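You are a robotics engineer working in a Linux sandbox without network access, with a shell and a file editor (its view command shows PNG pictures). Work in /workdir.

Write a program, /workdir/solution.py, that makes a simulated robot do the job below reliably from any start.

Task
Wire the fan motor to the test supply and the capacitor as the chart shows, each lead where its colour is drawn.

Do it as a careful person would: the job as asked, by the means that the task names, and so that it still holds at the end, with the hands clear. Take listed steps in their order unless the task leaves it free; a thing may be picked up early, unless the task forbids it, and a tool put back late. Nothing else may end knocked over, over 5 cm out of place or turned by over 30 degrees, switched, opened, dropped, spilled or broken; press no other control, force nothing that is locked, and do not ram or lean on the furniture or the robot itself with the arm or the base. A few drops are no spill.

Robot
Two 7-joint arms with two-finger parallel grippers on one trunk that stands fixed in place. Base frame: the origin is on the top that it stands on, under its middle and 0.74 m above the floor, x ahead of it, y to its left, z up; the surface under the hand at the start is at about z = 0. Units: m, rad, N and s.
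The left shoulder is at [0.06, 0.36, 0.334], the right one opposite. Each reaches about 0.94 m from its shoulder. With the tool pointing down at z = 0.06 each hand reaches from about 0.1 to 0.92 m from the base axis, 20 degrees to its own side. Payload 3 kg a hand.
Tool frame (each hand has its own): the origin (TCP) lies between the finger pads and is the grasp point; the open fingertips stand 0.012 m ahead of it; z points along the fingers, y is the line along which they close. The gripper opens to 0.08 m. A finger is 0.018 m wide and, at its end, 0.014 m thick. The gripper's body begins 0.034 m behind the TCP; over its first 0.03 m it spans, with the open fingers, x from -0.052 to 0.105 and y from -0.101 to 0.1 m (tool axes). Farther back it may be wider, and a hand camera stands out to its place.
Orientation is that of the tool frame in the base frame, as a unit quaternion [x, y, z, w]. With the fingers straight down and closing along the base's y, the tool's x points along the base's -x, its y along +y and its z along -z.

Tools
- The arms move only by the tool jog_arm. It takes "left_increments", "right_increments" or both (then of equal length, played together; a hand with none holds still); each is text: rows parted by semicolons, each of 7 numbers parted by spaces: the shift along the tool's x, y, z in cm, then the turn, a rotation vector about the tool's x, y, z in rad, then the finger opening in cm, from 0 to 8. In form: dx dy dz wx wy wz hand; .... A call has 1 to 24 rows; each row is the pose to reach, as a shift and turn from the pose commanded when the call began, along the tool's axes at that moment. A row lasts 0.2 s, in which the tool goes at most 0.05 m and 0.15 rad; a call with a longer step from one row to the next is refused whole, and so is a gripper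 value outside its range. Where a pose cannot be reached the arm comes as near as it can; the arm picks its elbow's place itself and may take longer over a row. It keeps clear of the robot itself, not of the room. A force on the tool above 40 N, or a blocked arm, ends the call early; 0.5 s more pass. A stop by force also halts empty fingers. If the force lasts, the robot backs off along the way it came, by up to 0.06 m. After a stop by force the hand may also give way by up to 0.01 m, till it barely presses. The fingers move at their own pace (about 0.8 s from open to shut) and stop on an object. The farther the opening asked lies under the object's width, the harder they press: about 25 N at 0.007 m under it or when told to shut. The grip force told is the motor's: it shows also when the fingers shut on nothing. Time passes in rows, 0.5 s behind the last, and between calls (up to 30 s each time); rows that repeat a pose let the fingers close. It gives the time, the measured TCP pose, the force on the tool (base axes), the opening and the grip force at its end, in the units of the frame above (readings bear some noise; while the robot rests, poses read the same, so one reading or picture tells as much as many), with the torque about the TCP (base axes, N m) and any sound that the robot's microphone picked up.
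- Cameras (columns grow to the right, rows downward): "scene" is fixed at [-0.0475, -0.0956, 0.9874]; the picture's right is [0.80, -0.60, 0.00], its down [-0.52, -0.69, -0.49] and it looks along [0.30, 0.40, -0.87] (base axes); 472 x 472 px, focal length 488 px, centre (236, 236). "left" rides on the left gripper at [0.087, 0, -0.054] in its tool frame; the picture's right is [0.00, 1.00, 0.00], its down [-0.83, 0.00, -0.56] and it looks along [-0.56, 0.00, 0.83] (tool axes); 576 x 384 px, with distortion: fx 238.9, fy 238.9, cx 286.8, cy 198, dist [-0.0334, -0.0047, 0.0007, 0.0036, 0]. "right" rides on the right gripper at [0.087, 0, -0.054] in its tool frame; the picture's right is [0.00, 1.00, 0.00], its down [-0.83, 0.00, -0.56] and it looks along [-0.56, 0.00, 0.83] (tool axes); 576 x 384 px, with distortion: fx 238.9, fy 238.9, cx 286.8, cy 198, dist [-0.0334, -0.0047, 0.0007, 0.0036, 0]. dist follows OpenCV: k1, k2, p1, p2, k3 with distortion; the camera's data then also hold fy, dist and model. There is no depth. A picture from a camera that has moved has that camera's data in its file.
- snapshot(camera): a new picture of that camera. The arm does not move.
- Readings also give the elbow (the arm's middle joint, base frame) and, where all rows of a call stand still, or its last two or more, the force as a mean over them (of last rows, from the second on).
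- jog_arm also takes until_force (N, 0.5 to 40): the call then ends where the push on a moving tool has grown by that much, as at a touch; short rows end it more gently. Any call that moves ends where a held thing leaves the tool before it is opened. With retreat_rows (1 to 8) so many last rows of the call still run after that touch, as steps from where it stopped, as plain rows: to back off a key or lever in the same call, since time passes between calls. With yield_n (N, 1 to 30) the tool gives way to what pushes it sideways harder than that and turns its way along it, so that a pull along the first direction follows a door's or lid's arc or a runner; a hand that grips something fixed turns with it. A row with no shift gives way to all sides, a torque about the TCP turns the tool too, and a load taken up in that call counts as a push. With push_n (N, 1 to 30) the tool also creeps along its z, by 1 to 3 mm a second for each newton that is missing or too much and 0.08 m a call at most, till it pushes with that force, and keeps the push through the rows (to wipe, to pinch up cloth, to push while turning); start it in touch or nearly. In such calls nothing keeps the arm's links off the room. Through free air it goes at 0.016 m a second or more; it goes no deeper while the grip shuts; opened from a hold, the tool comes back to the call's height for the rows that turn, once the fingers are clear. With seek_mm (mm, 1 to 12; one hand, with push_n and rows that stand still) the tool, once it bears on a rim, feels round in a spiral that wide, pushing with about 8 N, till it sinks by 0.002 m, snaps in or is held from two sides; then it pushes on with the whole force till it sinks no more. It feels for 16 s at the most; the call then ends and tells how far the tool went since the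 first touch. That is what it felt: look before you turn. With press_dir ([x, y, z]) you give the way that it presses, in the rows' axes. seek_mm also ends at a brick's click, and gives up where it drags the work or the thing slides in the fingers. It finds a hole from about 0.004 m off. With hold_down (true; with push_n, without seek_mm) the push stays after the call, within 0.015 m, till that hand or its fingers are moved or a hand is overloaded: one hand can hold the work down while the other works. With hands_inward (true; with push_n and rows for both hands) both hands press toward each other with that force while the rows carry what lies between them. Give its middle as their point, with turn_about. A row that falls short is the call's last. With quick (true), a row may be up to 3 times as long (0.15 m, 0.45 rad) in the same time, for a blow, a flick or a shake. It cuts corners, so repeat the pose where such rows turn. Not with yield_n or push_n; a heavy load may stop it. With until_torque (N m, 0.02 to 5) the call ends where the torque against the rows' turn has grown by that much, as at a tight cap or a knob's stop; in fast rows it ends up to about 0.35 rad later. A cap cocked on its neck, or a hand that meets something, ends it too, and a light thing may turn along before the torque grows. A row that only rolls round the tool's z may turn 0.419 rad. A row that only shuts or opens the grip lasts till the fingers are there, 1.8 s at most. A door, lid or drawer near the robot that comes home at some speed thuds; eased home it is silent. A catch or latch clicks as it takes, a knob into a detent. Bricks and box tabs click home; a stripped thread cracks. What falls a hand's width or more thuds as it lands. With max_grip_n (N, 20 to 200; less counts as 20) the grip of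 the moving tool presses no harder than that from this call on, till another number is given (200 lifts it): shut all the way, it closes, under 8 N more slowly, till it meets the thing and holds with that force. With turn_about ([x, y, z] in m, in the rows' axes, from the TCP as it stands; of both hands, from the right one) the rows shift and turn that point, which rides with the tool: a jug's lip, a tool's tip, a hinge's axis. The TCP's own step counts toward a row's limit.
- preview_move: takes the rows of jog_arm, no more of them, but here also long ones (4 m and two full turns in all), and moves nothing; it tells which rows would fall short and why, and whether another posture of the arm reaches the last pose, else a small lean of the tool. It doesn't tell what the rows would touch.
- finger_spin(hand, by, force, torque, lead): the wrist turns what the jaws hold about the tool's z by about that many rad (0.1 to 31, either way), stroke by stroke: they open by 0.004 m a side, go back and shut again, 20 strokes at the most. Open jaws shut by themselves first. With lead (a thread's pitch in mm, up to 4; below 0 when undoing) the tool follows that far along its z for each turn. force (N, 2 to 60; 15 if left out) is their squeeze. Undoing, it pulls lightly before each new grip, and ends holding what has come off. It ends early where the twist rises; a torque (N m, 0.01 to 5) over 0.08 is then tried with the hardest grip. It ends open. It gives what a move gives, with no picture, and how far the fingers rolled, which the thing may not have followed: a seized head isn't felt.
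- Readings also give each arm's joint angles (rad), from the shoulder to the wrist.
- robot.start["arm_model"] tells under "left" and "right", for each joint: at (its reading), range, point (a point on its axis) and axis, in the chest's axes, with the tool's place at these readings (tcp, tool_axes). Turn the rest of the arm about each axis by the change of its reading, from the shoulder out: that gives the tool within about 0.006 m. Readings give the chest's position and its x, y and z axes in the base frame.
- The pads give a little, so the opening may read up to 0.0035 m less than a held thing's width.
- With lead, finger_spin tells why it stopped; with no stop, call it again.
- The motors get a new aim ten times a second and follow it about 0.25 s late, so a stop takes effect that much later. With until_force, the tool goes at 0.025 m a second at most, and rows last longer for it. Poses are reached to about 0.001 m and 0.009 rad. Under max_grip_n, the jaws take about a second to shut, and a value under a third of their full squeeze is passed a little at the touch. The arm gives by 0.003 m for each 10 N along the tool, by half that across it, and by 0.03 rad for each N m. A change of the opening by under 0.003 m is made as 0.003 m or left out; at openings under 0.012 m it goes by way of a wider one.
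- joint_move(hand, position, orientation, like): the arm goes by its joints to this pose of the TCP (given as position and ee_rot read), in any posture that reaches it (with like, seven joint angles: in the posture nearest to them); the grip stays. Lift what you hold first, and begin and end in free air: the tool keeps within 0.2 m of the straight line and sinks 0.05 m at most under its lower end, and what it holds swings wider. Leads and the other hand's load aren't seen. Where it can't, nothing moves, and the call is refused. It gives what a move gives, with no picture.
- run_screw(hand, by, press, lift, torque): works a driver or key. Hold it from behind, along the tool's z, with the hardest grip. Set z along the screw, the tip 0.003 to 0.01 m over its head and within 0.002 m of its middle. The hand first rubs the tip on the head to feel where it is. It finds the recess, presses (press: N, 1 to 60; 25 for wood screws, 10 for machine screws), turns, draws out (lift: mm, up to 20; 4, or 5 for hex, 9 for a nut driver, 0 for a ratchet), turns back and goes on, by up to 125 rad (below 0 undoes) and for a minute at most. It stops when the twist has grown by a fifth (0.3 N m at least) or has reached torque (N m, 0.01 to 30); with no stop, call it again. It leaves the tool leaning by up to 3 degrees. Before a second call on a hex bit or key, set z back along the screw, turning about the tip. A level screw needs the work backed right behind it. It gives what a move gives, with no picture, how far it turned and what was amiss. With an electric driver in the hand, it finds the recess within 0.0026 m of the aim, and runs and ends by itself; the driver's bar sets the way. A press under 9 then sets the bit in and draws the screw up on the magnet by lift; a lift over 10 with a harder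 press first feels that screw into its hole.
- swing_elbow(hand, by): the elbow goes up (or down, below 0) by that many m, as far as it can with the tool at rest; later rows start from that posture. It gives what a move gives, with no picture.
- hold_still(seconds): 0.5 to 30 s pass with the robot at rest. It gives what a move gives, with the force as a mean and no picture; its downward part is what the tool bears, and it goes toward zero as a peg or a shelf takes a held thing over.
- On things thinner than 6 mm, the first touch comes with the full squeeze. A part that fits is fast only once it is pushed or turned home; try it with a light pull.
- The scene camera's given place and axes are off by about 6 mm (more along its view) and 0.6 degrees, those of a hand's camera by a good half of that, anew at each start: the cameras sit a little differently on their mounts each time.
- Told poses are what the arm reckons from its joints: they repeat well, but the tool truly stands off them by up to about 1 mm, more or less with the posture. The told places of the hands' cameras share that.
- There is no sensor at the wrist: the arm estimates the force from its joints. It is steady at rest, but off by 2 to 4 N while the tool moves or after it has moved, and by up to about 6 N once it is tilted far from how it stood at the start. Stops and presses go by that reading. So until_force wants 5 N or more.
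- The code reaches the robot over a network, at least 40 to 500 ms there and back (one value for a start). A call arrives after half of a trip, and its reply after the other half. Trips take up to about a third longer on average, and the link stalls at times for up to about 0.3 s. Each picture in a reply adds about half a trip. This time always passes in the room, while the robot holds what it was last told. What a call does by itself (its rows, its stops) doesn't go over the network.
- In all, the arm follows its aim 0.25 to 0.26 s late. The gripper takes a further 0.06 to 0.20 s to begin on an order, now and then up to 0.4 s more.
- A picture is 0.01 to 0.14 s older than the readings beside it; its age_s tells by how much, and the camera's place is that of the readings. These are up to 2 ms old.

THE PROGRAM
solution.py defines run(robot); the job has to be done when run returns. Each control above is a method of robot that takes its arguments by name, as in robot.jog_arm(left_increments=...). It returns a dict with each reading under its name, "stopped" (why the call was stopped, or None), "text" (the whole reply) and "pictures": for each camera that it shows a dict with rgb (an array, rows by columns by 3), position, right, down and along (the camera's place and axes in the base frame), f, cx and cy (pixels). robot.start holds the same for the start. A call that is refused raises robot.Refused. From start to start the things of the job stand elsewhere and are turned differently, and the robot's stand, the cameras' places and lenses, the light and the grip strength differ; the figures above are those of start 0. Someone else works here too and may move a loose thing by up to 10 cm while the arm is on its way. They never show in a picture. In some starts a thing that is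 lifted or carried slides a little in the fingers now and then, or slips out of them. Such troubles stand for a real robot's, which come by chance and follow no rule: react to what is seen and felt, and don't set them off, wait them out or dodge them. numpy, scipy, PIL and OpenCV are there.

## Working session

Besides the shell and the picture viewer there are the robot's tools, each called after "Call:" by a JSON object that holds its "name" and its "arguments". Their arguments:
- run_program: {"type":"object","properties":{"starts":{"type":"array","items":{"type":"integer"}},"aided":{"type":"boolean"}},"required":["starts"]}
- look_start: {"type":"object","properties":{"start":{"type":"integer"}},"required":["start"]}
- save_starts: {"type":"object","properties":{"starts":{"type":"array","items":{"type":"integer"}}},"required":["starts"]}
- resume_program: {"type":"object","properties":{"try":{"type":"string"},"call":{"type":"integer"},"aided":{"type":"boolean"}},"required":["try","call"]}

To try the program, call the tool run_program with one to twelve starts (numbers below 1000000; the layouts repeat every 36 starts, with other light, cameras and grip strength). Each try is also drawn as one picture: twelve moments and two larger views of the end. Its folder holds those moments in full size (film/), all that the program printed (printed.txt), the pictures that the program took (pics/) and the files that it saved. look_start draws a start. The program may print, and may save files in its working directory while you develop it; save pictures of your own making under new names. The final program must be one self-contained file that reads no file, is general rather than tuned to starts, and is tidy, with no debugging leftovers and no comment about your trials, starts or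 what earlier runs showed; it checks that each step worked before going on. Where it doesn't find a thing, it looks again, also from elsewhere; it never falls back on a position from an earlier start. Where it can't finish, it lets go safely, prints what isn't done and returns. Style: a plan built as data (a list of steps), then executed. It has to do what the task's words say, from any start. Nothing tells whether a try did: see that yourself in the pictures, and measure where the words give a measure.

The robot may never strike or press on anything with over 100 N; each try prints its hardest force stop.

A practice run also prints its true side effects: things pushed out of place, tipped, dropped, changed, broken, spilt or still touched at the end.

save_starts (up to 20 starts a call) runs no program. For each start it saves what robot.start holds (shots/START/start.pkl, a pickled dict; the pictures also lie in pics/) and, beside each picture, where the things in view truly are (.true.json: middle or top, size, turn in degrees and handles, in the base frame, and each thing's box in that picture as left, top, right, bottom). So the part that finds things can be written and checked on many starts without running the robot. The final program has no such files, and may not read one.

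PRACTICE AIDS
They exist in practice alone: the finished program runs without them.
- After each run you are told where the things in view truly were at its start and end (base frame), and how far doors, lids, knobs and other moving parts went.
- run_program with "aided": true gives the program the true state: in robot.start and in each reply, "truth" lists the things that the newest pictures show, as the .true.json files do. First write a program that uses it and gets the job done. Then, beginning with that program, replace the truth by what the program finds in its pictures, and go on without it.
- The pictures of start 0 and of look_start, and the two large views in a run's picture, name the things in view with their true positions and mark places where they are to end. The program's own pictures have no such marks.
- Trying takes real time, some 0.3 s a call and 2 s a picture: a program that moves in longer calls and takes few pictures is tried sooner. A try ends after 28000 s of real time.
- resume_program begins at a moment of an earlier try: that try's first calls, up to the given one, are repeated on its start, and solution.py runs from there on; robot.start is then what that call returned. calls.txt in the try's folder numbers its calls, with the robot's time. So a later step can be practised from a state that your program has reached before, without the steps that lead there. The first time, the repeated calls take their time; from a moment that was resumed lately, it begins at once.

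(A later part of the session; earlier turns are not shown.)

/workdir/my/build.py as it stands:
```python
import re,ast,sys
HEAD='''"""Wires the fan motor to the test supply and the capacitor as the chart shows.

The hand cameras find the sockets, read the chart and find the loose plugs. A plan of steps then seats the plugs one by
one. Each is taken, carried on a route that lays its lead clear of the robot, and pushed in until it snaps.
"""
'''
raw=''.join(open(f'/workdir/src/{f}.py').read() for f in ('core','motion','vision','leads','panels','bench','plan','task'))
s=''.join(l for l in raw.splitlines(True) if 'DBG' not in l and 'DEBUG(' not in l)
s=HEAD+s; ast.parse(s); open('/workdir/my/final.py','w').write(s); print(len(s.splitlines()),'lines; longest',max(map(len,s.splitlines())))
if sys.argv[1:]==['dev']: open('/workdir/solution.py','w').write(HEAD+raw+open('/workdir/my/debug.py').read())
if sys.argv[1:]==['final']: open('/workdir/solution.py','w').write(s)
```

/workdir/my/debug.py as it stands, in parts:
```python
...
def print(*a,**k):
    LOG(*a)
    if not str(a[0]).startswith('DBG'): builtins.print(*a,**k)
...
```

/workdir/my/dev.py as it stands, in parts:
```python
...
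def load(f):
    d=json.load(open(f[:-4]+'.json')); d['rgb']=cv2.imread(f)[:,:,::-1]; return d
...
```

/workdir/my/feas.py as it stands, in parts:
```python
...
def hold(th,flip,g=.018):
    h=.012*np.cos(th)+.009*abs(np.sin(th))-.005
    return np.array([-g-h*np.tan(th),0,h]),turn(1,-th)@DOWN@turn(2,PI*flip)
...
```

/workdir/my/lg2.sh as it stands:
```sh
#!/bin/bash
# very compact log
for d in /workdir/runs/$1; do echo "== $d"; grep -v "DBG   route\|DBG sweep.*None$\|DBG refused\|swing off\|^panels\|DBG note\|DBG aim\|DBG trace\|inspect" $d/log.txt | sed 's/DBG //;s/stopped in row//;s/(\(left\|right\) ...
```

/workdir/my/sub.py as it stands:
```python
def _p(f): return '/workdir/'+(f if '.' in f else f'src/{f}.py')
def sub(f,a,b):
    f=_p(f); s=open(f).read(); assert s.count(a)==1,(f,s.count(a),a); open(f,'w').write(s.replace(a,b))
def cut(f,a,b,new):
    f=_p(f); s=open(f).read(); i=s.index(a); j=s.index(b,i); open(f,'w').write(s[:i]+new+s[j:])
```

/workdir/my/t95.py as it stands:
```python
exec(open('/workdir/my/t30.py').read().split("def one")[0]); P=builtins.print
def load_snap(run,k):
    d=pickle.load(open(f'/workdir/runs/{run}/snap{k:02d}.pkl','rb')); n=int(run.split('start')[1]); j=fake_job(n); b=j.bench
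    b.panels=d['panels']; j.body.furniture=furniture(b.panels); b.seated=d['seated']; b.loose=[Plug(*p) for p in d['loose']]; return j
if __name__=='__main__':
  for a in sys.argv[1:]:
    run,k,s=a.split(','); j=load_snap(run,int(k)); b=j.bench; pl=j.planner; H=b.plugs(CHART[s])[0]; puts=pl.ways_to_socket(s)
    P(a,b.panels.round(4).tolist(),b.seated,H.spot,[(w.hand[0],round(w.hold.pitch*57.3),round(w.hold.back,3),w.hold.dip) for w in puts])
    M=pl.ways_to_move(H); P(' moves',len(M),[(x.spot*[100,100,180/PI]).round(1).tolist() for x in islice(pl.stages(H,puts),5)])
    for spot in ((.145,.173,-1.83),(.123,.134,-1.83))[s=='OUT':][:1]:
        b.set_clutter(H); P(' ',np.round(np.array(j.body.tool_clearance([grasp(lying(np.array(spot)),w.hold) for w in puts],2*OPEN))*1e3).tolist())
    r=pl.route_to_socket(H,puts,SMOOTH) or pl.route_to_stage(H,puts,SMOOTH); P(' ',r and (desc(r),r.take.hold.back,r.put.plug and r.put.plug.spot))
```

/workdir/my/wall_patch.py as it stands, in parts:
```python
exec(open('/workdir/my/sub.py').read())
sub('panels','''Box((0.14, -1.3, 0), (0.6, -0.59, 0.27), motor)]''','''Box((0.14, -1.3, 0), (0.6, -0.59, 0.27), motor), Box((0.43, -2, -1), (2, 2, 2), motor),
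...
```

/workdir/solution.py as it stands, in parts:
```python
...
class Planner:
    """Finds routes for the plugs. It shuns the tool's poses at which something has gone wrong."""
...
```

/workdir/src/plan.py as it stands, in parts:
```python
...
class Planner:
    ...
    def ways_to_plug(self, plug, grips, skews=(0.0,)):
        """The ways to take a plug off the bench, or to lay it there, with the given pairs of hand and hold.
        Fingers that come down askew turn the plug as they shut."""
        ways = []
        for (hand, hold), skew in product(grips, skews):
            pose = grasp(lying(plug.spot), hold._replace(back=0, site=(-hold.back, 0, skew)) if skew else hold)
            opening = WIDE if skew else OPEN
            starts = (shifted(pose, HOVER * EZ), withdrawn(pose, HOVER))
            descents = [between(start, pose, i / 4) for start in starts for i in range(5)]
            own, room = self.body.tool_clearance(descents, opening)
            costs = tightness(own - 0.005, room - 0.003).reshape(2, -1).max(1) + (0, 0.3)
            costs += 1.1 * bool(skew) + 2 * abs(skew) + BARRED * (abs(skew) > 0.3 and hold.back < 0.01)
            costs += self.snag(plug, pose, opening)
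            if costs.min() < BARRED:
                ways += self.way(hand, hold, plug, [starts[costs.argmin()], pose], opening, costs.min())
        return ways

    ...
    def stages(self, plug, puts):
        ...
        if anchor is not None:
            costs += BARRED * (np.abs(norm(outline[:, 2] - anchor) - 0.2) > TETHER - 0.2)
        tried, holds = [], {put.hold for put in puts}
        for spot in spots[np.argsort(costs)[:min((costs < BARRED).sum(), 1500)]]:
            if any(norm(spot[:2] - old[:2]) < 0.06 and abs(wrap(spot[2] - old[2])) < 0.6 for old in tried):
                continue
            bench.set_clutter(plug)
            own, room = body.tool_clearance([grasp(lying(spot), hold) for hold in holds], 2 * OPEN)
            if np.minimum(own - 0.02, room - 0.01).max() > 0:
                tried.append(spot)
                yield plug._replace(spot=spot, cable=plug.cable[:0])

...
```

```bash
cd /workdir && export OMP_NUM_THREADS=1 && python - <<'E'
exec(open('/workdir/my/sub.py').read())
sub('plan','''(abs(skew) > 0.3 and hold.back < 0.01)''','''(abs(skew) > 0.3 and 0 < hold.back < 0.01)''')
sub('plan','''np.minimum(own - 0.02, room - 0.01).max() > 0''','''np.minimum(own - (0.02 if anchor is None else 0.012), room - 0.01).max() > 0''')
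E
python my/t95.py 065_start262,14,FEED 065_start334,14,FEED; grep "DBG note\|^there" runs/065_start315/log.txt | sed -n '9,13p' | cut -c1-170; my/lg2.sh 065_start279 120 | grep -A1 "GO blue" | head -3 | cut -c1-500;  my/lg2.sh 065_start243 120 | grep -A1 "GO red" | head -4 | cut -c1-1500
```

```text
065_start262,14,FEED [[0.2095, 0.6952], [0.2097, 0.5399], [0.2087, 0.2741]] {'LINK'} [0.0761 0.1925 4.3119] [('r', 12, 0.002, 0), ('r', 10, 0.005, 0), ('r', 8, 0.008, 0)]
 moves 13 [[14.5, 17.3, -105.0], [9.5, 56.0, -105.0], [2.0, 56.0, -105.0], [7.0, 63.5, -105.0], [9.5, 71.0, -105.0]]
  [[17.0, 18.0, 19.0], [22.0, 22.0, 22.0]]
  ('r1/-15s:7', 0.022, array([ 0.1455,  0.1725, -1.8326]))
065_start334,14,FEED [[0.21, 0.695], [0.2102, 0.5396], [0.2107, 0.2747]] {'LINK'} [0.0139 0.2236 3.7733] [('r', 12, 0.002, 0), ('r', 10, 0.005, 0), ('l', 8, 0.008, 0), ('r', 8, 0.008, 0), ('r', 10, 0.002, 0), ('r', 14, 0.002, 0), ('l', 6, 0.011, 0), ('r', 6, 0.011, 0)]
 moves 0 [[14.5, 17.2, -105.0], [4.5, 56.0, -135.0], [7.0, 63.5, -135.0], [7.0, 71.0, -135.0], [7.0, 56.0, -75.0]]
  [[17.0, 18.0, 19.0, 19.0, 21.0, 13.0, 20.0, 20.0], [23.0, 23.0, 24.0, 24.0, 26.0, 20.0, 24.0, 24.0]]
  None
DBG note 17 yel(0.208,0.106,37)28 yel(0.056,0.240,97)17 blu(0.305,0.184,78)28
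DBG note 18 yel(0.110,0.287,-176)8 blu(0.305,0.185,76)8 blu(0.357,0.175,76)12
there is no way to take the yellow lead to FEED
DBG note 19 yel(0.110,0.287,-175)8 blu(0.305,0.184,76)8 blu(0.357,0.175,76)12
there is no way to take the yellow lead to FEED
GO blue(0.354,0.173,80) l1/8/-12/5 S cost 9.9 t 560 snap 18 | grip [-0.6 -0.2 0.3] |sweep False 3 0.19 [ 0.19 0.01 -0.16 -0.01 0.03 0.01 0.03] [0.2 0.21 0.118] 4 changed by as much as was asked; 
the left hand was held up on its way
GO blue(0.357,0.170,66) l1/4/-12/11 S cost 17.5 t 748 snap 22 | grip [-0. 0.1 0.5] tilt 88 | before [-0.2 -0.4 0.7] tilt 88 F [ 0 0 -1] |pC [3.5 0.6 0.5] [-5 0 -1]  |pR [-7. 0.1 0.5] [ 1 -1 -2]  |p28 [1. 0.1 0.7] SNAP[-28 4 4]  |p15 [1. 0.2 0.7] SNAP[-12 0 4]  |pE [1. 0.2 0.6] SNAP[-5 0 3] 
GO red(0.128,0.768,-113) l1/40 -> (0.443,0.835,-60) cost 1.9 t 767 snap 21 | grip [-0.1 -0.4 0.4]
GO black(-0.002,0.694,-70) l1/11/-15/16 S cost 3.5 t 849 snap 24 | grip [ 1. -0.9 -0.1] w 0.012 | before [ 1.5 0.3 -1.1] tilt 89 w 0.012 F [1 1 2] |p12 [-6.7 0.5 1.5] [0 0 1] sunk12.5  |p28 [-5.9 0.2 1.7] [-30 1 -2]  |p28 [-1.8 0.3 1.4] SNAP[-26 0 -1]  |p15 [-1.8 0.3 1.4] SNAP[-14 1 0]  |pE [-1.8 0.3 1.3] SNAP[-12 0 0] 
--
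GO red(0.454,0.841,-23) l1/35/-10/16 S cost 4.2 t 1012 snap 29 | grip [-2.5 1.4 0.5] tilt 81 | before [-2.6 0.6 0.7] tilt 81 F [3 1 0] |p12 [-16.2 -0.9 -0.5] [-7 1 2] sunk1.2 MISS | before [-3.6 0.7 -3.3] tilt 74 F [3 1 0] |p12 [-13.4 1.4 -4.9] [-8 2 3] sunk2.8 MISS | before [-4.9 0.7 -4.6] tilt 66 F [2 2 0] |p12 [7.9 4.3 5. ] [-10 4 -2] sunk21.3 MISS
```

```bash
cd /workdir && ls runs/064_start317/pics | wc -l; python - <<'E'
import glob,json,cv2,numpy as np
fs=sorted(glob.glob('/workdir/runs/064_start317/pics/*_scene.png')); print(len(fs),fs[:3])
L=[l for l in open('/workdir/runs/064_start317/log.txt') if 'DBG trace' in l]
k=next(i for i,l in enumerate(L) if '19,-16,7.4' in l); print(k,len(L))
off=len(fs)-len(L); ims=[]
for f in fs[k+off-2:k+off+2]:
    d=json.load(open(f[:-4]+'.json')); im=cv2.imread(f); p=np.array([.17,-.1,.03])-d['position']; u=int(d['cx']+d['f']*(p@d['right'])/(p@d['along'])); v=int(d['cy']+d['f']*(p@d['down'])/(p@d['along']))
    im=cv2.copyMakeBorder(im,100,100,100,100,0)[v:v+200,u:u+200]; ims.append(cv2.resize(im,None,fx=2,fy=2,interpolation=cv2.INTER_CUBIC))
cv2.imwrite('/workdir/my/z.png',np.hstack(ims))
E
```

```text
304
101 ['/workdir/runs/064_start317/pics/000_scene.png', '/workdir/runs/064_start317/pics/096_scene.png', '/workdir/runs/064_start317/pics/099_scene.png']
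15 100
```

View /workdir/my/z.png

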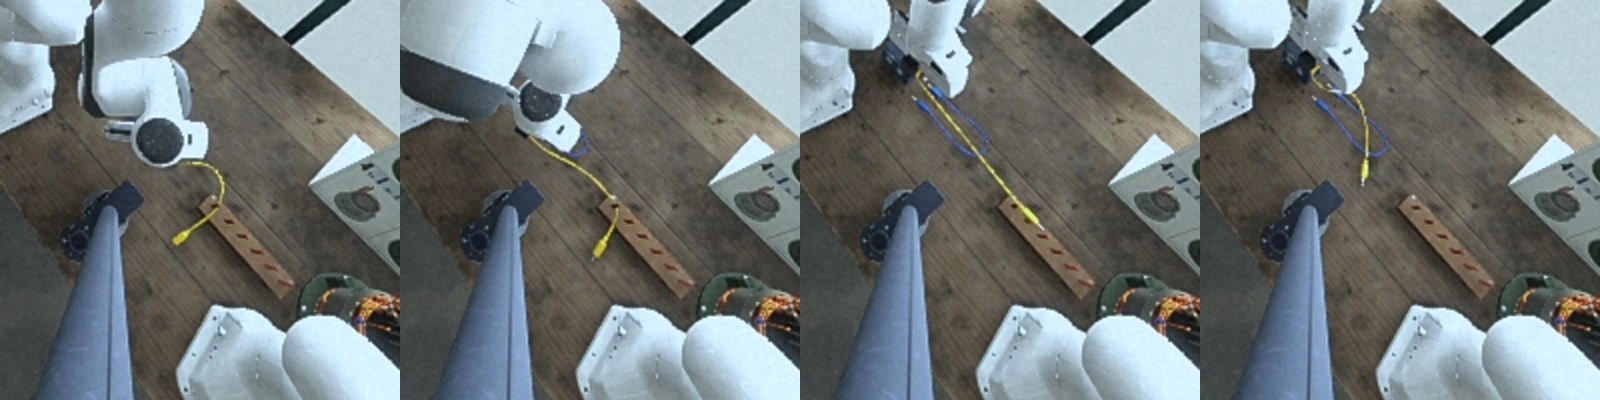

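```bash
cd /workdir && python my/build.py dev && cp -r src bak/src_066 && cat >> solution.py <<'E'
PATIENCE=560
_plan=make_plan
def make_plan(bench): return _plan(bench)[:3]
_wtm=Planner.ways_to_move
def _w(self,plug):
    W=_wtm(self,plug); return [w for w in W if w.hold.back<0] or W
Planner.ways_to_move=_w
E
```

```text
1892 lines; longest 120
```

Call:
{"name": "run_program", "arguments": {"starts": [226,262,243,281,317,353], "aided": true}}

```text
start 226: the program ran to its end; ended at 568 s after 211 calls; force stops 0; side effects: none; picture: runs/066_start226/film.png
truly, at the start (base frame, m): black patch lead middle [0.162, 0.883, 0.003]; black plug middle [0.139, 0.771, 0.007], turned -178.0 degrees; black plug middle [0.191, 0.773, 0.007], turned -178.0 degrees; red patch lead middle [0.354, 0.88, 0.003]; red plug middle [0.349, 0.766, 0.007], turned -169.0 degrees; red plug middle [0.4, 0.776, 0.007], turned -169.0 degrees; blue patch lead middle [0.235, 0.015, 0.003]; blue plug middle [0.251, 0.128, 0.007], turned 5.0 degrees
truly, at the end (base frame, m): black patch lead middle [0.162, 0.883, 0.003]; black plug middle [0.139, 0.771, 0.007], turned -178.0 degrees; black plug middle [0.191, 0.773, 0.007], turned -178.0 degrees; red patch lead middle [0.354, 0.88, 0.003]; red plug middle [0.349, 0.766, 0.007], turned -169.0 degrees; red plug middle [0.4, 0.776, 0.007], turned -169.0 degrees; yellow patch lead middle [0.18, 0.392, 0.019]; yellow plug middle [0.198, 0.295, 0.042], turned -90.0 degrees; yellow plug middle [0.198, 0.52, 0.042], turned -90.0 degrees; blue patch lead middle [0.235, 0.015, 0.003]; blue plug middle [0.199, 0.123, 0.007], turned 5.0 degrees; blue plug middle [0.251, 0.128, 0.007], turned 5.0 degrees
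Not wired: LIVE, NEUTRAL, COMMON, MAIN, START, OUT

start 262: the program ran to its end; ended at 640 s after 236 calls; force stops 0; side effects: none; picture: runs/066_start262/film.png
truly, at the start (base frame, m): black patch lead middle [0.162, 0.883, 0.003]; black plug middle [0.191, 0.773, 0.007], turned -178.0 degrees; red patch lead middle [0.354, 0.88, 0.003]; red plug middle [0.349, 0.766, 0.007], turned -169.0 degrees; red plug middle [0.4, 0.776, 0.007], turned -169.0 degrees; yellow patch lead middle [0.093, 0.113, 0.003]; yellow plug middle [0.099, 0.227, 0.007], turned -16.0 degrees; yellow plug middle [0.149, 0.212, 0.007], turned -16.0 degrees; blue patch lead middle [0.235, 0.015, 0.003]; blue plug middle [0.199, 0.123, 0.007], turned 5.0 degrees; blue plug middle [0.251, 0.128, 0.007], turned 5.0 degrees
truly, at the end (base frame, m): black patch lead middle [0.162, 0.883, 0.003]; black plug middle [0.139, 0.771, 0.007], turned -178.0 degrees; black plug middle [0.191, 0.773, 0.007], turned -178.0 degrees; yellow patch lead middle [0.178, 0.394, 0.018]; yellow plug middle [0.196, 0.295, 0.042], turned -90.0 degrees; yellow plug middle [0.198, 0.52, 0.042], turned -90.0 degrees; blue patch lead middle [0.235, 0.015, 0.003]; blue plug middle [0.199, 0.123, 0.007], turned 5.0 degrees; blue plug middle [0.25, 0.128, 0.007], turned 6.0 degrees
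Not wired: LIVE, NEUTRAL, COMMON, MAIN, START, OUT

start 243: the program ran to its end; ended at 713 s after 230 calls; force stops 0; side effects: none; picture: runs/066_start243/film.png
truly, at the start (base frame, m): black patch lead middle [-0.022, 0.818, 0.003]; black plug middle [-0.007, 0.706, 0.007], turned -159.0 degrees; black plug middle [0.041, 0.724, 0.007], turned -159.0 degrees; red patch lead middle [0.2, 0.869, 0.003]; red plug middle [0.132, 0.778, 0.007], turned 156.0 degrees; red plug middle [0.179, 0.757, 0.007], turned 156.0 degrees; blue patch lead middle [0.308, 0.058, 0.003]; blue plug middle [0.301, 0.172, 0.007], turned -10.0 degrees; blue plug middle [0.353, 0.163, 0.007], turned -10.0 degrees
truly, at the end (base frame, m): black patch lead middle [-0.022, 0.818, 0.003]; black plug middle [-0.007, 0.706, 0.007], turned -159.0 degrees; black plug middle [0.041, 0.724, 0.007], turned -159.0 degrees; red patch lead middle [0.2, 0.869, 0.003]; red plug middle [0.132, 0.778, 0.007], turned 156.0 degrees; red plug middle [0.179, 0.757, 0.007], turned 156.0 degrees; yellow patch lead middle [0.176, 0.393, 0.017]; yellow plug middle [0.198, 0.295, 0.042], turned -90.0 degrees; yellow plug middle [0.198, 0.52, 0.042], turned -90.0 degrees; blue patch lead middle [0.308, 0.058, 0.003]; blue plug middle [0.301, 0.172, 0.007], turned -10.0 degrees; blue plug middle [0.353, 0.163, 0.007], turned -10.0 degrees
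Not wired: LIVE, NEUTRAL, COMMON, MAIN, START, OUT

start 281: the program ran to its end; ended at 615 s after 217 calls; force stops 0; side effects: none; picture: runs/066_start281/film.png
truly, at the start (base frame, m): black patch lead middle [0.08, 0.871, 0.003]; black plug middle [0.067, 0.758, 0.007], turned -174.0 degrees; black plug middle [0.118, 0.764, 0.007], turned -174.0 degrees; red patch lead middle [0.206, 0.931, 0.003]; red plug middle [0.191, 0.818, 0.007], turned -174.0 degrees; red plug middle [0.243, 0.823, 0.007], turned -174.0 degrees; yellow patch lead middle [0.004, 0.125, 0.003]; yellow plug middle [-0.009, 0.238, 0.007], turned -6.0 degrees; blue patch lead middle [0.24, 0.055, 0.003]; blue plug middle [0.206, 0.164, 0.007], turned 4.0 degrees; blue plug middle [0.258, 0.168, 0.007], turned 4.0 degrees
truly, at the end (base frame, m): black patch lead middle [0.08, 0.871, 0.003]; black plug middle [0.067, 0.758, 0.007], turned -174.0 degrees; black plug middle [0.118, 0.764, 0.007], turned -174.0 degrees; red patch lead middle [0.206, 0.931, 0.003]; red plug middle [0.191, 0.818, 0.007], turned -174.0 degrees; red plug middle [0.243, 0.823, 0.007], turned -174.0 degrees; yellow patch lead middle [0.181, 0.394, 0.019]; yellow plug middle [0.198, 0.295, 0.042], turned -90.0 degrees; yellow plug middle [0.198, 0.52, 0.042], turned -90.0 degrees; blue patch lead middle [0.239, 0.055, 0.003]; blue plug middle [0.208, 0.163, 0.007], turned -1.0 degrees; blue plug middle [0.258, 0.168, 0.007], turned 4.0 degrees
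Not wired: LIVE, NEUTRAL, COMMON, MAIN, START, OUT

start 317: the program ran to its end; ended at 663 s after 231 calls; force stops 0; side effects: none; picture: runs/066_start317/film.png
truly, at the start (base frame, m): yellow patch lead middle [0.004, 0.125, 0.003]; blue patch lead middle [0.24, 0.055, 0.003]; blue plug middle [0.258, 0.168, 0.007], turned 4.0 degrees
truly, at the end (base frame, m): red patch lead middle [0.206, 0.931, 0.003]; red plug middle [0.191, 0.818, 0.007], turned -174.0 degrees; yellow patch lead middle [0.18, 0.397, 0.016]; yellow plug middle [0.198, 0.295, 0.042], turned -90.0 degrees; yellow plug middle [0.198, 0.52, 0.042], turned -90.0 degrees; blue patch lead middle [0.24, 0.055, 0.003]; blue plug middle [0.208, 0.163, 0.007], turned 0.0 degrees; blue plug middle [0.258, 0.168, 0.007], turned 4.0 degrees
the fingers do not hold the yellow lead
Not wired: LIVE, NEUTRAL, COMMON, MAIN, START, OUT

start 353: the program ran to its end; ended at 620 s after 218 calls; force stops 0; side effects: none; picture: runs/066_start353/film.png
truly, at the start (base frame, m): yellow patch lead middle [0.004, 0.125, 0.003]; yellow plug middle [0.042, 0.233, 0.007], turned -6.0 degrees; blue patch lead middle [0.24, 0.055, 0.003]; blue plug middle [0.258, 0.168, 0.007], turned 4.0 degrees
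truly, at the end (base frame, m): black plug middle [0.118, 0.764, 0.007], turned -174.0 degrees; red patch lead middle [0.205, 0.931, 0.003]; red plug middle [0.191, 0.818, 0.007], turned -174.0 degrees; yellow patch lead middle [0.177, 0.394, 0.017]; yellow plug middle [0.198, 0.295, 0.042], turned -90.0 degrees; yellow plug middle [0.198, 0.52, 0.042], turned -90.0 degrees; blue patch lead middle [0.24, 0.055, 0.003]; blue plug middle [0.209, 0.163, 0.007], turned 0.0 degrees; blue plug middle [0.258, 0.168, 0.007], turned 4.0 degrees
Not wired: LIVE, NEUTRAL, COMMON, MAIN, START, OUT
```

```bash
cd /workdir; for s in 226 262 243 281 317 353; do my/lg2.sh "066_start$s" 100 | cut -c1-200; done
```

```text
== /workdir/runs/066_start226

GO yellow(0.151,0.226,74) r0/20 -> (0.320,0.135,90) cost 4.9 t 98 snap 7 | grip [-0.6 -0.2 0.8]
GO yellow(0.344,0.180,49) l1/20/-15/16 skew S cost 10.1 t 193 snap 10 | grip [-1.8 -0.4 0.2] w 0.0119 | before [-1.4 0.4 -1.3] w 0.0119 F [3 1 1] |p12 [-0.8 0.5 0.9] [0 0 2] sunk13.2  |p28 [2.7 0.4 1.
GO yellow(0.072,0.191,-114) r1/-15 skew -> (0.145,0.172,-105) cost 14.8 t 366 snap 12 | grip [-3. -0. 0.1] w 0.0023
GO yellow(0.147,0.178,-102) r1/10/48/5 S cost 16.8 t 406 snap 14 | grip [0.8 0.1 0.4] w 0.0119 | before [ 0.7 -0.3 -0. ] w 0.0119 F [-1 -2 1] |p12 [3.6 0.1 1.5] [-3 0 0] sunk11.0  |pR [-7.1 -0.4 1.1] 
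end 568.3 ['FEED', 'LINK'] |Not wired: LIVE, NEUTRAL, COMMON, MAIN, START, OUT
== /workdir/runs/066_start262

GO yellow(0.151,0.226,75) r0/20 -> (0.320,0.135,90) cost 4.7 t 149 snap 9 | grip [-2.2 -0.5 0.7] w 0.0118
GO yellow(0.337,0.148,49) l1/20/-15/16 S cost 9.3 t 241 snap 12 | grip [-1.1 -0.5 -0.2] w 0.0118 | before [-0.8 -0.4 -0. ] w 0.0118 F [1 1 1] |p12 [-4.6 0.8 -0.7] [-2 1 2] sunk6.1  |p28 [ 1.6 0.7 -0.1
GO yellow(0.111,0.188,-103) r0/-20 -> (0.145,0.172,-105) cost 7.4 t 417 snap 14 | grip [-2.2 0.1 0.9] w 0.0022
GO yellow(0.145,0.173,-104) r1/10/48/5 S cost 16.6 t 456 snap 16 | grip [ 1. -0.7 0.5] w 0.0118 | before [1. 0.4 0.3] w 0.0118 F [1 1 4] |p12 [5.1 0.4 0.2] [-1 0 1] sunk7.2  |pR [-4.5 0.7 -0.3] [2 0 2
end 640.4 ['FEED', 'LINK'] |Not wired: LIVE, NEUTRAL, COMMON, MAIN, START, OUT
== /workdir/runs/066_start243

GO yellow(0.108,0.211,54) r0/20 skew -> (0.245,0.160,60) cost 7.7 t 131 snap 9 | grip [-3.3 0. 0.9] w 0.012
GO yellow(0.249,0.157,40) l1/0 -> (0.170,0.085,60) cost 3.8 t 227 snap 12 | grip [-1.3 -0.1 0.7] w 0.012
GO yellow(0.208,0.107,35) l1/20/-15/16 skew S cost 10.3 t 299 snap 15 | grip [ 1.9 0.3 -0.1] w 0.012 | before [ 2.9 -0.4 -0.6] w 0.012 F [2 0 0] |p12 [-8.3 1. 1.2] [1 2 0] sunk7.6  |p28 [-3.7 1.2 1.2]
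GO yellow(0.110,0.186,-105) r0/-20 -> (0.146,0.172,-105) cost 7.4 t 482 snap 17 | grip [-2.2 -0.4 -0.1] w 0.0024
GO yellow(0.146,0.172,-104) r1/10/48/5 S cost 16.2 t 528 snap 19 | grip [ 1.5 -0.7 0.4] w 0.012 | before [ 1.4 0.1 -0.7] w 0.012 F [ 1 -1 2] |p12 [ 4.9 -1.4 -0.2] [-1 1 1] sunk12.3  |pR [-5.2 -1.8 -0.
end 712.6 ['FEED', 'LINK'] |Not wired: LIVE, NEUTRAL, COMMON, MAIN, START, OUT
== /workdir/runs/066_start281

GO yellow(0.043,0.244,84) l0/20 skew -> (0.345,0.135,90) cost 12.9 t 117 snap 8 | grip [5. 0.9 0.3] w 0.012
GO yellow(0.350,0.144,70) l1/20/-15/16 S cost 6.9 t 212 snap 11 | grip [-1.7 -0.1 0.5] w 0.012 | before [-0.5 -0.9 -0. ] w 0.012 F [0 0 4] |p12 [-4.5 0.1 0.6] [-1 1 1] sunk6.8  |p28 [1.1 0.1 0.7] SNAP
GO yellow(0.110,0.187,-102) r0/-20 -> (0.145,0.173,-105) cost 7.4 t 374 snap 13 | grip [-2.5 -0.5 0.7] w 0.0023
GO yellow(0.146,0.173,-104) r1/10/48/5 S cost 16.5 t 416 snap 15 | grip [0.2 0.2 0.8] w 0.012 | before [-0.3 0.1 1.3] tilt 87 w 0.012 F [0 0 1] |pC [-2.3 0.1 1.4] [-3 0 5] | before [ 0.6 -0.8 1. ] til
end 614.6 ['FEED', 'LINK'] |Not wired: LIVE, NEUTRAL, COMMON, MAIN, START, OUT
== /workdir/runs/066_start317

GO yellow(0.044,0.244,83) l0/20 skew -> (0.345,0.135,90) cost 12.6 t 111 snap 8 | grip [3.9 0.3 0.6]
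GO yellow(0.350,0.143,71) l1/20/-15/16 S cost 7.9 t 207 snap 11 | grip [-0.7 -0. -0.1] | before [-0.7 -0. -1. ] tilt 94 F [0 1 0] |p12 [-5.3 -0.2 -0.3] [0 0 0] sunk7.6  |p28 [ 0.6 -0.2 0.2] SNAP[-28 -
GO yellow(0.081,0.187,-112) r0/-20 skew -> (0.146,0.173,-105) cost 11.1 t 374 snap 13 | grip [-11.1 1.5 1.6] tilt 85 w 0.0 |width 0.0 |width 0.0
the fingers do not hold the yellow lead
GO yellow(0.068,0.195,-112) r1/-15 skew -> (0.146,0.173,-105) cost 16.6 t 432 snap 15 | grip [-3. 0.6 0.4] w 0.0027
GO yellow(0.149,0.180,-91) r1/10/48/5 skew S cost 18.1 t 479 snap 17 | grip [-1.1 0.1 -0.1] w 0.0119 | before [-1.5 -0. -0.8] tilt 91 w 0.0119 F [ 2 -1 2] |p12 [ 7.4 0.5 -0.2] [2 1 0] sunk6.7  |pR [-2
end 663.1 ['FEED', 'LINK'] |Not wired: LIVE, NEUTRAL, COMMON, MAIN, START, OUT
== /workdir/runs/066_start353

GO yellow(0.043,0.245,84) l0/20 skew -> (0.345,0.135,90) cost 12.9 t 113 snap 8 | grip [4.8 0.3 0.2]
GO yellow(0.350,0.144,71) l1/20/-10/12 S cost 8.1 t 209 snap 11 | grip [-1.4 0.2 0.3] w 0.012 | before [-0.5 -0.2 -0.9] tilt 96 w 0.012 F [2 3 5] |p12 [-9.8 -0.2 -0.9] [1 2 4] sunk6.7  |p28 [-5.6 0.1 
GO yellow(0.112,0.193,-102) r0/-20 -> (0.145,0.172,-105) cost 7.5 t 386 snap 13 | grip [-1.9 0.4 0.7] w 0.0023
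GO yellow(0.146,0.174,-103) r1/10/48/5 S cost 16.5 t 430 snap 15 | grip [-0.3 0.1 0.7] w 0.012 | before [0.7 0.3 0.1] w 0.012 F [ 2 -2 1] |p12 [ 6.2 -0.2 -0.3] [0 0 2] sunk2.7  |pR [-3.4 -0.8 -0.4] [ 
end 619.8 ['FEED', 'LINK'] |Not wired: LIVE, NEUTRAL, COMMON, MAIN, START, OUT
```

```bash
cd /workdir && sed -n 1,45p my/final.py; cat src/bench.py | grep -v DBG
```

```text
"""Wires the fan motor to the test supply and the capacitor as the chart shows.

The hand cameras find the sockets, read the chart and find the loose plugs. A plan of steps then seats the plugs one by
one. Each is taken, carried on a route that lays its lead clear of the robot, and pushed in until it snaps.
"""
from collections import namedtuple
from contextlib import contextmanager, suppress
from functools import partial
from itertools import islice, product

import cv2
import numpy as np
from scipy import ndimage
from scipy.linalg import block_diag
from scipy.optimize import least_squares
from scipy.sparse.csgraph import dijkstra
from scipy.spatial.transform import Rotation

PI = np.pi
EX, EY, EZ = np.eye(3)
DOWN = np.diag([-1.0, 1.0, -1.0])
HANDS = ("left", "right")


class Trouble(Exception):
    """A step did not work out."""


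class Stuck(Exception):
    """It is not safe to go on."""


# ---------------------------------------------------------------- geometry

def turn(axis, angle):
    """Rotation matrices about base axis 0, 1 or 2."""
    angle = np.asarray(angle, float)
    i, j = (axis + 1) % 3, (axis + 2) % 3
    out = np.zeros(angle.shape + (3, 3))
    out[..., axis, axis] = 1
    out[..., i, i] = out[..., j, j] = np.cos(angle)
    out[..., j, i] = np.sin(angle)
    out[..., i, j] = -np.sin(angle)
    return out



# ---------------------------------------------------------------- looking round

CAMERA = np.array([0.087, 0, -0.054])
CAMERA_DROP = np.radians(56)  # how far the camera looks down when the fingers point straight down
# Where the panels, the chart and the walls may stand, until they are found.
PANEL_AREA = [Box((0.2, 0.12, 0), (0.45, 0.76, 0.135)),
              Box((0, 0.17, -0.07), (0.3, 0.71, 0), (0.36, 0, 0.14), turn(1, -np.radians(68))),
              Box((-2, 0.98, 0), (2, 2, 2)), Box((0.64, -2, -1), (2, 2, 2)), Box((-2, 0.85, -1), (-0.23, 2, 2)),
              Box((0.15, -0.9, 0), (0.9, -0.08, 0.15)), Box((0.35, -0.9, 0), (0.9, -0.05, 0.27))]
# Places from which to look for the sockets, and where to aim.
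SOCKET_VIEWS = (((0.05, 0.68, 0.18), (0.25, 0.58, 0.04)), ((0.06, 0.6, 0.15), (0.25, 0.53, 0.04)),
                ((0.11, 0.13, 0.2), (0.25, 0.25, 0.04)), ((0.08, 0.16, 0.16), (0.25, 0.27, 0.04)),
                ((0.02, 0.72, 0.14), (0.25, 0.64, 0.04)), ((0.1, 0.08, 0.15), (0.25, 0.22, 0.04)),
                ((0.03, 0.57, 0.2), (0.25, 0.5, 0.04)))
SPOTS = grid(np.arange(-0.08, 0.6, 0.025), np.arange(-0.14, 1.0, 0.025), [HALF])
TETHER = 0.31  # how far apart the boots of a lead's plugs may be taken

# A loose plug: its spot (x, y, yaw), spots along its cable, and how often a lead had been taken when it was seen.
Plug = namedtuple("Plug", "colour spot cable seen")


def camera_pose(eye, yaw, drop, roll=0.0):
    """The tool's pose that puts its camera at the eye, looking along yaw and down by drop."""
    axes = turn(2, yaw) @ turn(1, drop) @ turn(0, roll) @ turn(1, -CAMERA_DROP) @ DOWN
    return eye - axes @ CAMERA, axes


def poses_to_see(eye, target):
    """Tool poses that show the target from about the eye, the truest first."""
    outward = np.sign(eye[1] - 0.36)
    poses = []
    for shift in np.array([(0, 0, 0), (0, 0, 2), (0, 2, 0), (0, 3, 3), (-3, 3, 5)]) * [0.01, 0.01 * outward, 0.01]:
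        place_of_eye = np.add(eye, shift)
        x, y, z = unit(target - place_of_eye)
        poses += [camera_pose(place_of_eye, np.arctan2(y, x), np.arcsin(-z) + tip, roll)
                  for tip in (0, 0.2, -0.2) for roll in (0, 0.3, -0.3)]
    return poses


def in_sight(pose, points):
    """How well a hand's camera shows points on the bench, from 0 to 1, if nothing stands between."""
    eye = pose[0] + pose[1] @ CAMERA
    ahead, side, up = ((points - eye) @ pose[1] @ DOWN @ turn(1, CAMERA_DROP)).T
    framed = (np.abs(side) < 1.05 * ahead) & (up > -0.68 * ahead) & (up < 0.25 * ahead)
    return framed * ramp(norm(points - eye), 0.5, 0.2) * ramp(unit(eye - points)[:, 2], 0.55, 0.9)


def lying(spot):
    """The frame of a plug on the bench: at the front of its body, x along the pin."""
    return np.r_[spot[:2], HALF], turn(2, spot[2])


class Bench:
    """What is known of the bench, and the ways to find out more."""

    def __init__(self, body):
        self.body = body
        self.mounts = {hand: np.zeros(6) for hand in HANDS}
        self.views = [(hand, View(body.state["pictures"][hand])) for hand in HANDS]
        self.sightings = []
        self.panels = None
        self.chart = None
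        self.loose = []
        self.taken = 0
        self.moved = {}
        self.seated = set()
        self.outlooks = []
        body.furniture = PANEL_AREA

    def mouth(self, socket):
        return socket_places(self.panels)[NAMES.index(socket)]

    def partner(self, socket):
        """The socket at the other end of the same lead."""
        return next(name for name in NAMES if name != socket and self.chart[name] == self.chart[socket])

    def anchor(self, colour):
        """The boot of the plug of this colour that is already seated, if there is one."""
        return next((self.mouth(s) - (BODY + BOOT) * EX for s in self.seated if self.chart[s] == colour), None)

    def plugs(self, colour):
        return [plug for plug in self.loose if plug.colour == colour]

    def due(self, colour):
        """How many plugs of a colour must still lie loose."""
        return 2 - sum(self.chart[socket] == colour for socket in self.seated)

    def leads_the_way(self, plug):
        """Whether this is the plug for the motor: the one from which its lead, as first found, curls to the left."""
        mates = [mate.spot for mate in self.plugs(plug.colour) if mate is not plug]
        if plug.colour not in self.moved:
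            return (np.reshape(mates or plug.cable, (-1, 3)) - plug.spot).sum(0) @ heading(plug.spot[2] + PI / 2) > 0
        spot, leading = self.moved[plug.colour]
        return leading == (norm((plug.spot - spot)[:2]) < min([norm((mate - spot)[:2]) for mate in mates] or [0.08]))

    def set_clutter(self, *targets):
        """Counts all plugs but the targets as obstacles."""
        self.body.clutter = (
            [Box((-BODY - BOOT - 0.01, -0.008, -0.008), (0, 0.008, 0.008), self.mouth(socket), round_about=0)
             for socket in self.seated]
            + [Box((-BODY - BOOT / 2, -HALF, -HALF), (0, HALF, HALF), *lying(plug.spot))
               for plug in self.loose if all(plug is not target for target in targets)])

    def picture(self, hand):
        return View(self.body.robot.snapshot(camera=hand)["pictures"][hand], self.mounts[hand])

    def look(self, hand, poses):
        """A picture from the first of the poses that the hand can get to, or None."""
        body = self.body
        body.park(other(hand))
        own, room = body.tool_clearance(poses, body.width(hand))
        choices = (body.postures(hand, poses[i]) for i in np.flatnonzero((own > 0.014) & (room > 0.012))[:40])
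        for q in islice(filter(len, choices), 4):
            try:
                body.go(hand, q[(body.effort(hand, q) + body.strain(hand, q)).argmin()])
                return self.picture(hand)
            except Trouble as why:
                print(why)
        return None

    def survey(self):
        """Finds the sockets, and with their help how the cameras sit on the hands."""
        body, rings, pads = self.body, np.zeros((0, 3)), []
        for hand in HANDS:
            body.grip(hand, 0.03)
        body.park("right")
        pads += self.pads("right", self.picture("right"))
        for count, (eye, target) in enumerate(SOCKET_VIEWS, 1):
            view = self.look("left", poses_to_see(eye, target))
            if view is None:
                continue
            self.views.append(("left", view))
            pads += self.pads("left", view)
            rings = np.vstack([rings] + [ring[0] for ring in find_rings(view, (0.15, 0.08), (0.36, 0.8))])
            if count < 4 or len(rings) < 4:
                continue
            panels = match_panels(rings)[0]
            for _ in range(3):
                sockets = [(hand, view, *seen) for hand, view in self.views[2:] for seen in sight_sockets(view, panels)]
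                panels, mounts = adjust(sockets + pads, panels)
            if np.bincount([PANEL[seen[2]] for seen in sockets], minlength=3).min() >= 3:
                self.panels, self.mounts, body.furniture = panels, mounts, furniture(panels)
                for hand, view in self.views:
                    view.correct(mounts[hand])
                return
        raise Trouble("the sockets were not found")

    def pads(self, hand, view):
        return [(hand, view, *seen) for seen in sight_pads(view, *self.body.pose(hand), self.body.width(hand))]

    def read_chart(self):
        origin, axes = easel_frame(self.panels)
        dots = origin + 0.18 * axes[:, 0]
        for shift in ((-0.24, 0, 0.08), (-0.2, -0.05, 0.14), (-0.2, 0.05, 0.14), (-0.26, -0.08, 0.0)):
            view = self.look("left", poses_to_see(dots + shift, dots + 0.04 * EZ))
            self.chart = view and read_chart(view, self.panels)
            if self.chart:
                return
        raise Trouble("the chart could not be read")

    def hidden(self, hand, view, points):
        """Which points lie behind furniture, seated plugs or the robot."""
        body = self.body
        balls = np.vstack([body.arms[hand].balls(body.joints(hand), body.width(hand))[0], body.resting[other(hand)]])
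        radii = np.tile(RADII + 0.003 * FINGER, 2)
        keep = norm(balls - view.position) > radii + 0.025
        offsets, rays = balls[keep] - view.position, unit(points - view.position)
        along = np.clip(rays @ offsets.T, 0, norm(points - view.position)[:, None])
        behind = (norm(offsets - along[..., None] * rays[:, None]) < radii[keep]).any(1)
        seated = [Box((-BODY - BOOT, -HALF, -HALF), (0, HALF, HALF), self.mouth(socket)) for socket in self.seated]
        screens = body.furniture + POLE_BASE + [POLE] + seated
        return behind | np.any([box.hides(view.position, points) for box in screens], 0)

    def note(self, hand, view, least=0.65):
        """Takes note of the loose plugs in a picture; tells how well it shows each spot of the bench."""
        def hidden(points):
            return self.hidden(hand, view, points) | (norm(points - view.position) > 0.5)

        def shown(points):
            return in_sight(self.body.pose(hand), points) * ~hidden(points)

        maps, loose = colour_maps(view), []
        for colour in filter(self.due, COLOURS):
            known = self.plugs(colour)
            for spot, _ in find_plugs(view, maps, colour, hidden, least)[:self.due(colour)]:
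                cable = trace_cable(view, maps[colour], spot)
                for same in [plug for plug in known if norm(middle_of(plug.spot) - middle_of(spot)) < 0.02]:
                    known = [plug for plug in known if plug is not same]
                    if same.seen == self.taken and len(same.cable) > len(cable) + 2:
                        cable = same.cable
                loose.append(Plug(colour, spot, cable, self.taken))
            known = [plug for plug in known if shown(middle_of(plug.spot)[None])[0] < 0.2]
            loose += known[:self.due(colour) - sum(plug.colour == colour for plug in loose)]
        self.loose = loose
        self.set_clutter()
        return shown(SPOTS)

    def inspect(self):
        """Looks at the sockets again; one that shows no plug of its colour is no longer counted as wired."""
        matches = {}
        for eye, target in SOCKET_VIEWS:
            near = [socket for socket in self.seated
                    if norm(self.mouth(socket) - target) < 0.2 and matches.get(socket, 0) < 0.4]
            view = near and self.look("left", poses_to_see(eye, target))
            for socket in near if view else ():
                points = self.mouth(socket) + grid(np.linspace(-0.024, -0.006, 4), (-0.003, 0.003), [HALF + 0.001])
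                values = view.sample(colour_maps(view)[self.chart[socket]], points - 0.001 * EZ)
                values = values[~self.hidden("left", view, points)]
                if len(values) > 4 and np.isfinite(values).all():
                    matches[socket] = max(matches.get(socket, 0), values.mean())
        self.seated -= {socket for socket, match in matches.items() if match < 0.15}

    def list_outlooks(self):
        """Poses from which the left hand can look down on the bench, with what each of them shows."""
        foot = self.body.arms["left"].shoulder * [1, 1, 0]
        screens = self.body.furniture + POLE_BASE + [POLE, Box((-0.07, -0.07, 0), (0.07, 0.07, 0.4), foot)]
        for eye in grid(np.arange(0.02, 0.5, 0.09), np.arange(0, 0.95, 0.09), (0.2, 0.3)):
            clear = ~np.any([box.hides(eye, SPOTS) for box in screens], 0)
            poses = [camera_pose(eye, yaw, drop) for yaw in np.arange(8) * PI / 4 for drop in (1.15, 1.55)]
            own, room = self.body.tool_clearance(poses, 0.03)
            roomy = np.flatnonzero((own > 0.03) & (room > 0.02))
            self.outlooks += [(poses[i], in_sight(poses[i], SPOTS) * clear) for i in roomy]

    def likely_spots(self, colour):
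        """Where plugs of a colour may lie: where they were, at the ends of their cables, and beside their panel."""
        known, anchor = self.plugs(colour), self.anchor(colour)
        hints = [self.mouth(socket) * [1, 1.5, 1] - 0.22 * EY for socket in NAMES
                 if self.chart[socket] == colour and PANEL_OF[socket] != MOTOR]
        hints += [plug.spot for plug in known if plug.seen != self.taken]
        if anchor is None:
            hints += [plug.cable[-1] - 0.06 * heading(plug.cable[-1, 2]) for plug in known if len(plug.cable) > 15]
            hints += self.moved.get(colour, ())[:1]
        weight = 0.03 + np.exp(-gaps(SPOTS[:, :2], np.array(hints)[:, :2]) ** 2 / 0.015).sum(1)
        return weight if anchor is None else weight * (norm(SPOTS - anchor) < TETHER + 0.1)

    def search(self, colour):
        """The loose plugs of a colour as they lie now. Looks where they most likely are, from a new place each time."""
        def fresh():
            return [plug for plug in self.plugs(colour) if plug.seen == self.taken]

        if not self.outlooks:
            self.list_outlooks()
        outlooks, unseen = self.outlooks, np.ones(len(SPOTS))
        for count in range(10):
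            enough = any(count >= (2 if self.leads_the_way(plug) else 6) for plug in fresh())
            if enough or len(fresh()) == self.due(colour):
                break
            weight = self.likely_spots(colour) * unseen
            outlooks = sorted(outlooks, key=lambda outlook: -outlook[1] @ weight)
            view = self.look("left", [pose for pose, _ in outlooks])
            if view is None:
                break
            outlooks = [(pose, shows) for pose, shows in outlooks
                        if norm(pose[0] + pose[1] @ CAMERA - view.position) > 0.04]
            unseen *= 1 - 0.9 * ramp(self.note("left", view, 0.65 if count < 4 else 0.55), 0, 0.4)
        if not fresh():
            raise Trouble(f"no loose {colour} plug was found")
        return fresh()
```

```bash
cd /workdir && my/lg2.sh "066_start262" 100 | grep "48/5"; my/lg2.sh "066_start281" 100 | grep "48/5"; for s in 226 298 243 279 351 245 281 317 353; do my/lg2.sh "065_start$s" 100 | grep "48/5" | sed 's/.*|pR/pR/' | cut -c1-330; done
```

```text
GO yellow(0.145,0.173,-104) r1/10/48/5 S cost 16.6 t 456 snap 16 | grip [ 1. -0.7 0.5] w 0.0118 | before [1. 0.4 0.3] w 0.0118 F [1 1 4] |p12 [5.1 0.4 0.2] [-1 0 1] sunk7.2  |pR [-4.5 0.7 -0.3] [2 0 2]  |p28 [-3.9 0.1 0. ] [-28 2 2]  |p28 [-3.9 0.1 0. ] [-28 2 2]  |pS8 [-0.9 0.2 0.4] [-35 2 2]  |pR [ 5. 0.3 -0.1] [0 1 2]  |p30 [7.1 0.5 0.1] SNAP[-26 6 1]  |p15 [6.8 0.4 0.2] SNAP[-16 1 1]  |pE [6.7 0.4 0.2] SNAP[-13 4 1] 
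GO yellow(0.146,0.173,-104) r1/10/48/5 S cost 16.5 t 416 snap 15 | grip [0.2 0.2 0.8] w 0.012 | before [-0.3 0.1 1.3] tilt 87 w 0.012 F [0 0 1] |pC [-2.3 0.1 1.4] [-3 0 5] | before [ 0.6 -0.8 1. ] tilt 88 w 0.012 F [-1 1 1] |p12 [1.9 0.1 1. ] [-4 2 -1] sunk9.5  |pR [-8. -0. 1.7] [0 1 2]  |p28 [-6.1 -0.1 1.6] [-28 3 -2]  |p28 [-6. -0.1 1.6] [-28 3 -2]  |pS8 [-5.3 -0. 1.6] [-1 0 0] |p30 [1.9 0.2 0.9] SNAP[-22 3 0]  |p15 [1.8 0.2 0.9] SNAP[-15 4 0]  |pE [1.8 0.3 0.9] SNAP[-12 3 0] 
pR [-5.4 -0.1 0.8] [0 0 0]  |p28 [-4.3 -0.4 1.1] [-28 -2 0]  |p28 [-3.3 -0.3 1.1] [-27 2 -1]  |pS8 [0.3 0.4 0.8] SNAP[-2 -5 2] |p15 [0.4 0.2 0.8] SNAP[-15 -4 3]  |pE [0.4 0.3 0.8] SNAP[-13 -5 3] 
pR [-1.2 0.4 -0.1] [ 1 -1 0]  |p28 [1.6 0.1 0.7] SNAP[-28 0 -1]  |p15 [1.5 0.3 0.6] SNAP[-15 -2 -1]  |pE [1.5 0.3 0.6] SNAP[-12 0 -1] 
pR [-5.2 -1.3 0.7] [1 1 3]  |p28 [-0.2 -1.7 0.9] SNAP[-28 2 2]  |p15 [-0.3 -1.4 0.7] SNAP[-14 0 2]  |pE [-0.4 -1.4 0.6] SNAP[-13 0 2] 
pR [-3. 0.3 0.3] [2 0 2]  |p28 [ 1.7 -0.1 0.3] SNAP[-22 3 2]  |p15 [ 1.7 -0. 0.3] SNAP[-16 4 2]  |pE [1.7 0.1 0.3] SNAP[-12 1 2] 
pR [-3.9 0. 0.2] [-2 -1 2]  |p28 [-3.3 -0.6 0.3] [-27 2 2]  |p28 [ 1.8 -0.6 -0.1] SNAP[-28 2 1]  |p15 [ 1.7 -0.4 -0.3] SNAP[-15 0 1]  |pE [ 1.7 -0.3 -0.3] SNAP[-12 2 1] 
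pR [-4.4 0.8 0.3] [2 1 1]  |p28 [-3.9 0.8 0.6] [-28 3 1]  |p28 [-2.3 0.8 0.4] [-25 1 1]  |pS8 [2.1 1.4 0.1] SNAP[2 0 1] |p15 [2.3 1.4 0.1] SNAP[-14 0 1]  |pE [2.3 1.4 0.1] SNAP[-12 0 1] 
pR [-2.8 -1. -0.6] [0 1 2]  |p28 [ 0.3 -1.3 -0. ] SNAP[-28 2 0]  |p15 [ 0.2 -1.1 -0.1] SNAP[-15 -1 0]  |pE [ 0.2 -1.1 -0.2] SNAP[-12 0 0] 
pR [-4.3 -0.5 -0.4] [3 0 0]  |p28 [-2.7 -0.5 0.1] [-28 2 0]  |p28 [-2.7 -0.5 0.1] [-28 2 0]  |pS8 [ 3.9 -0.2 -0.1] SNAP[ 0 6 -2] |p15 [ 4. -0.5 0.1] SNAP[-15 10 -4]  |pE [ 4. -0.5 0.1] SNAP[-12 8 -4] 
pR [-1.8 -0.8 -0.2] [ 2 -1 1]  |p28 [ 2.9 -1.2 0.4] SNAP[-28 -1 0]  |p15 [ 2.9 -1.1 0.3] SNAP[-16 -2 0]  |pE [ 2.8 -1. 0.3] SNAP[-12 -2 0] 
```

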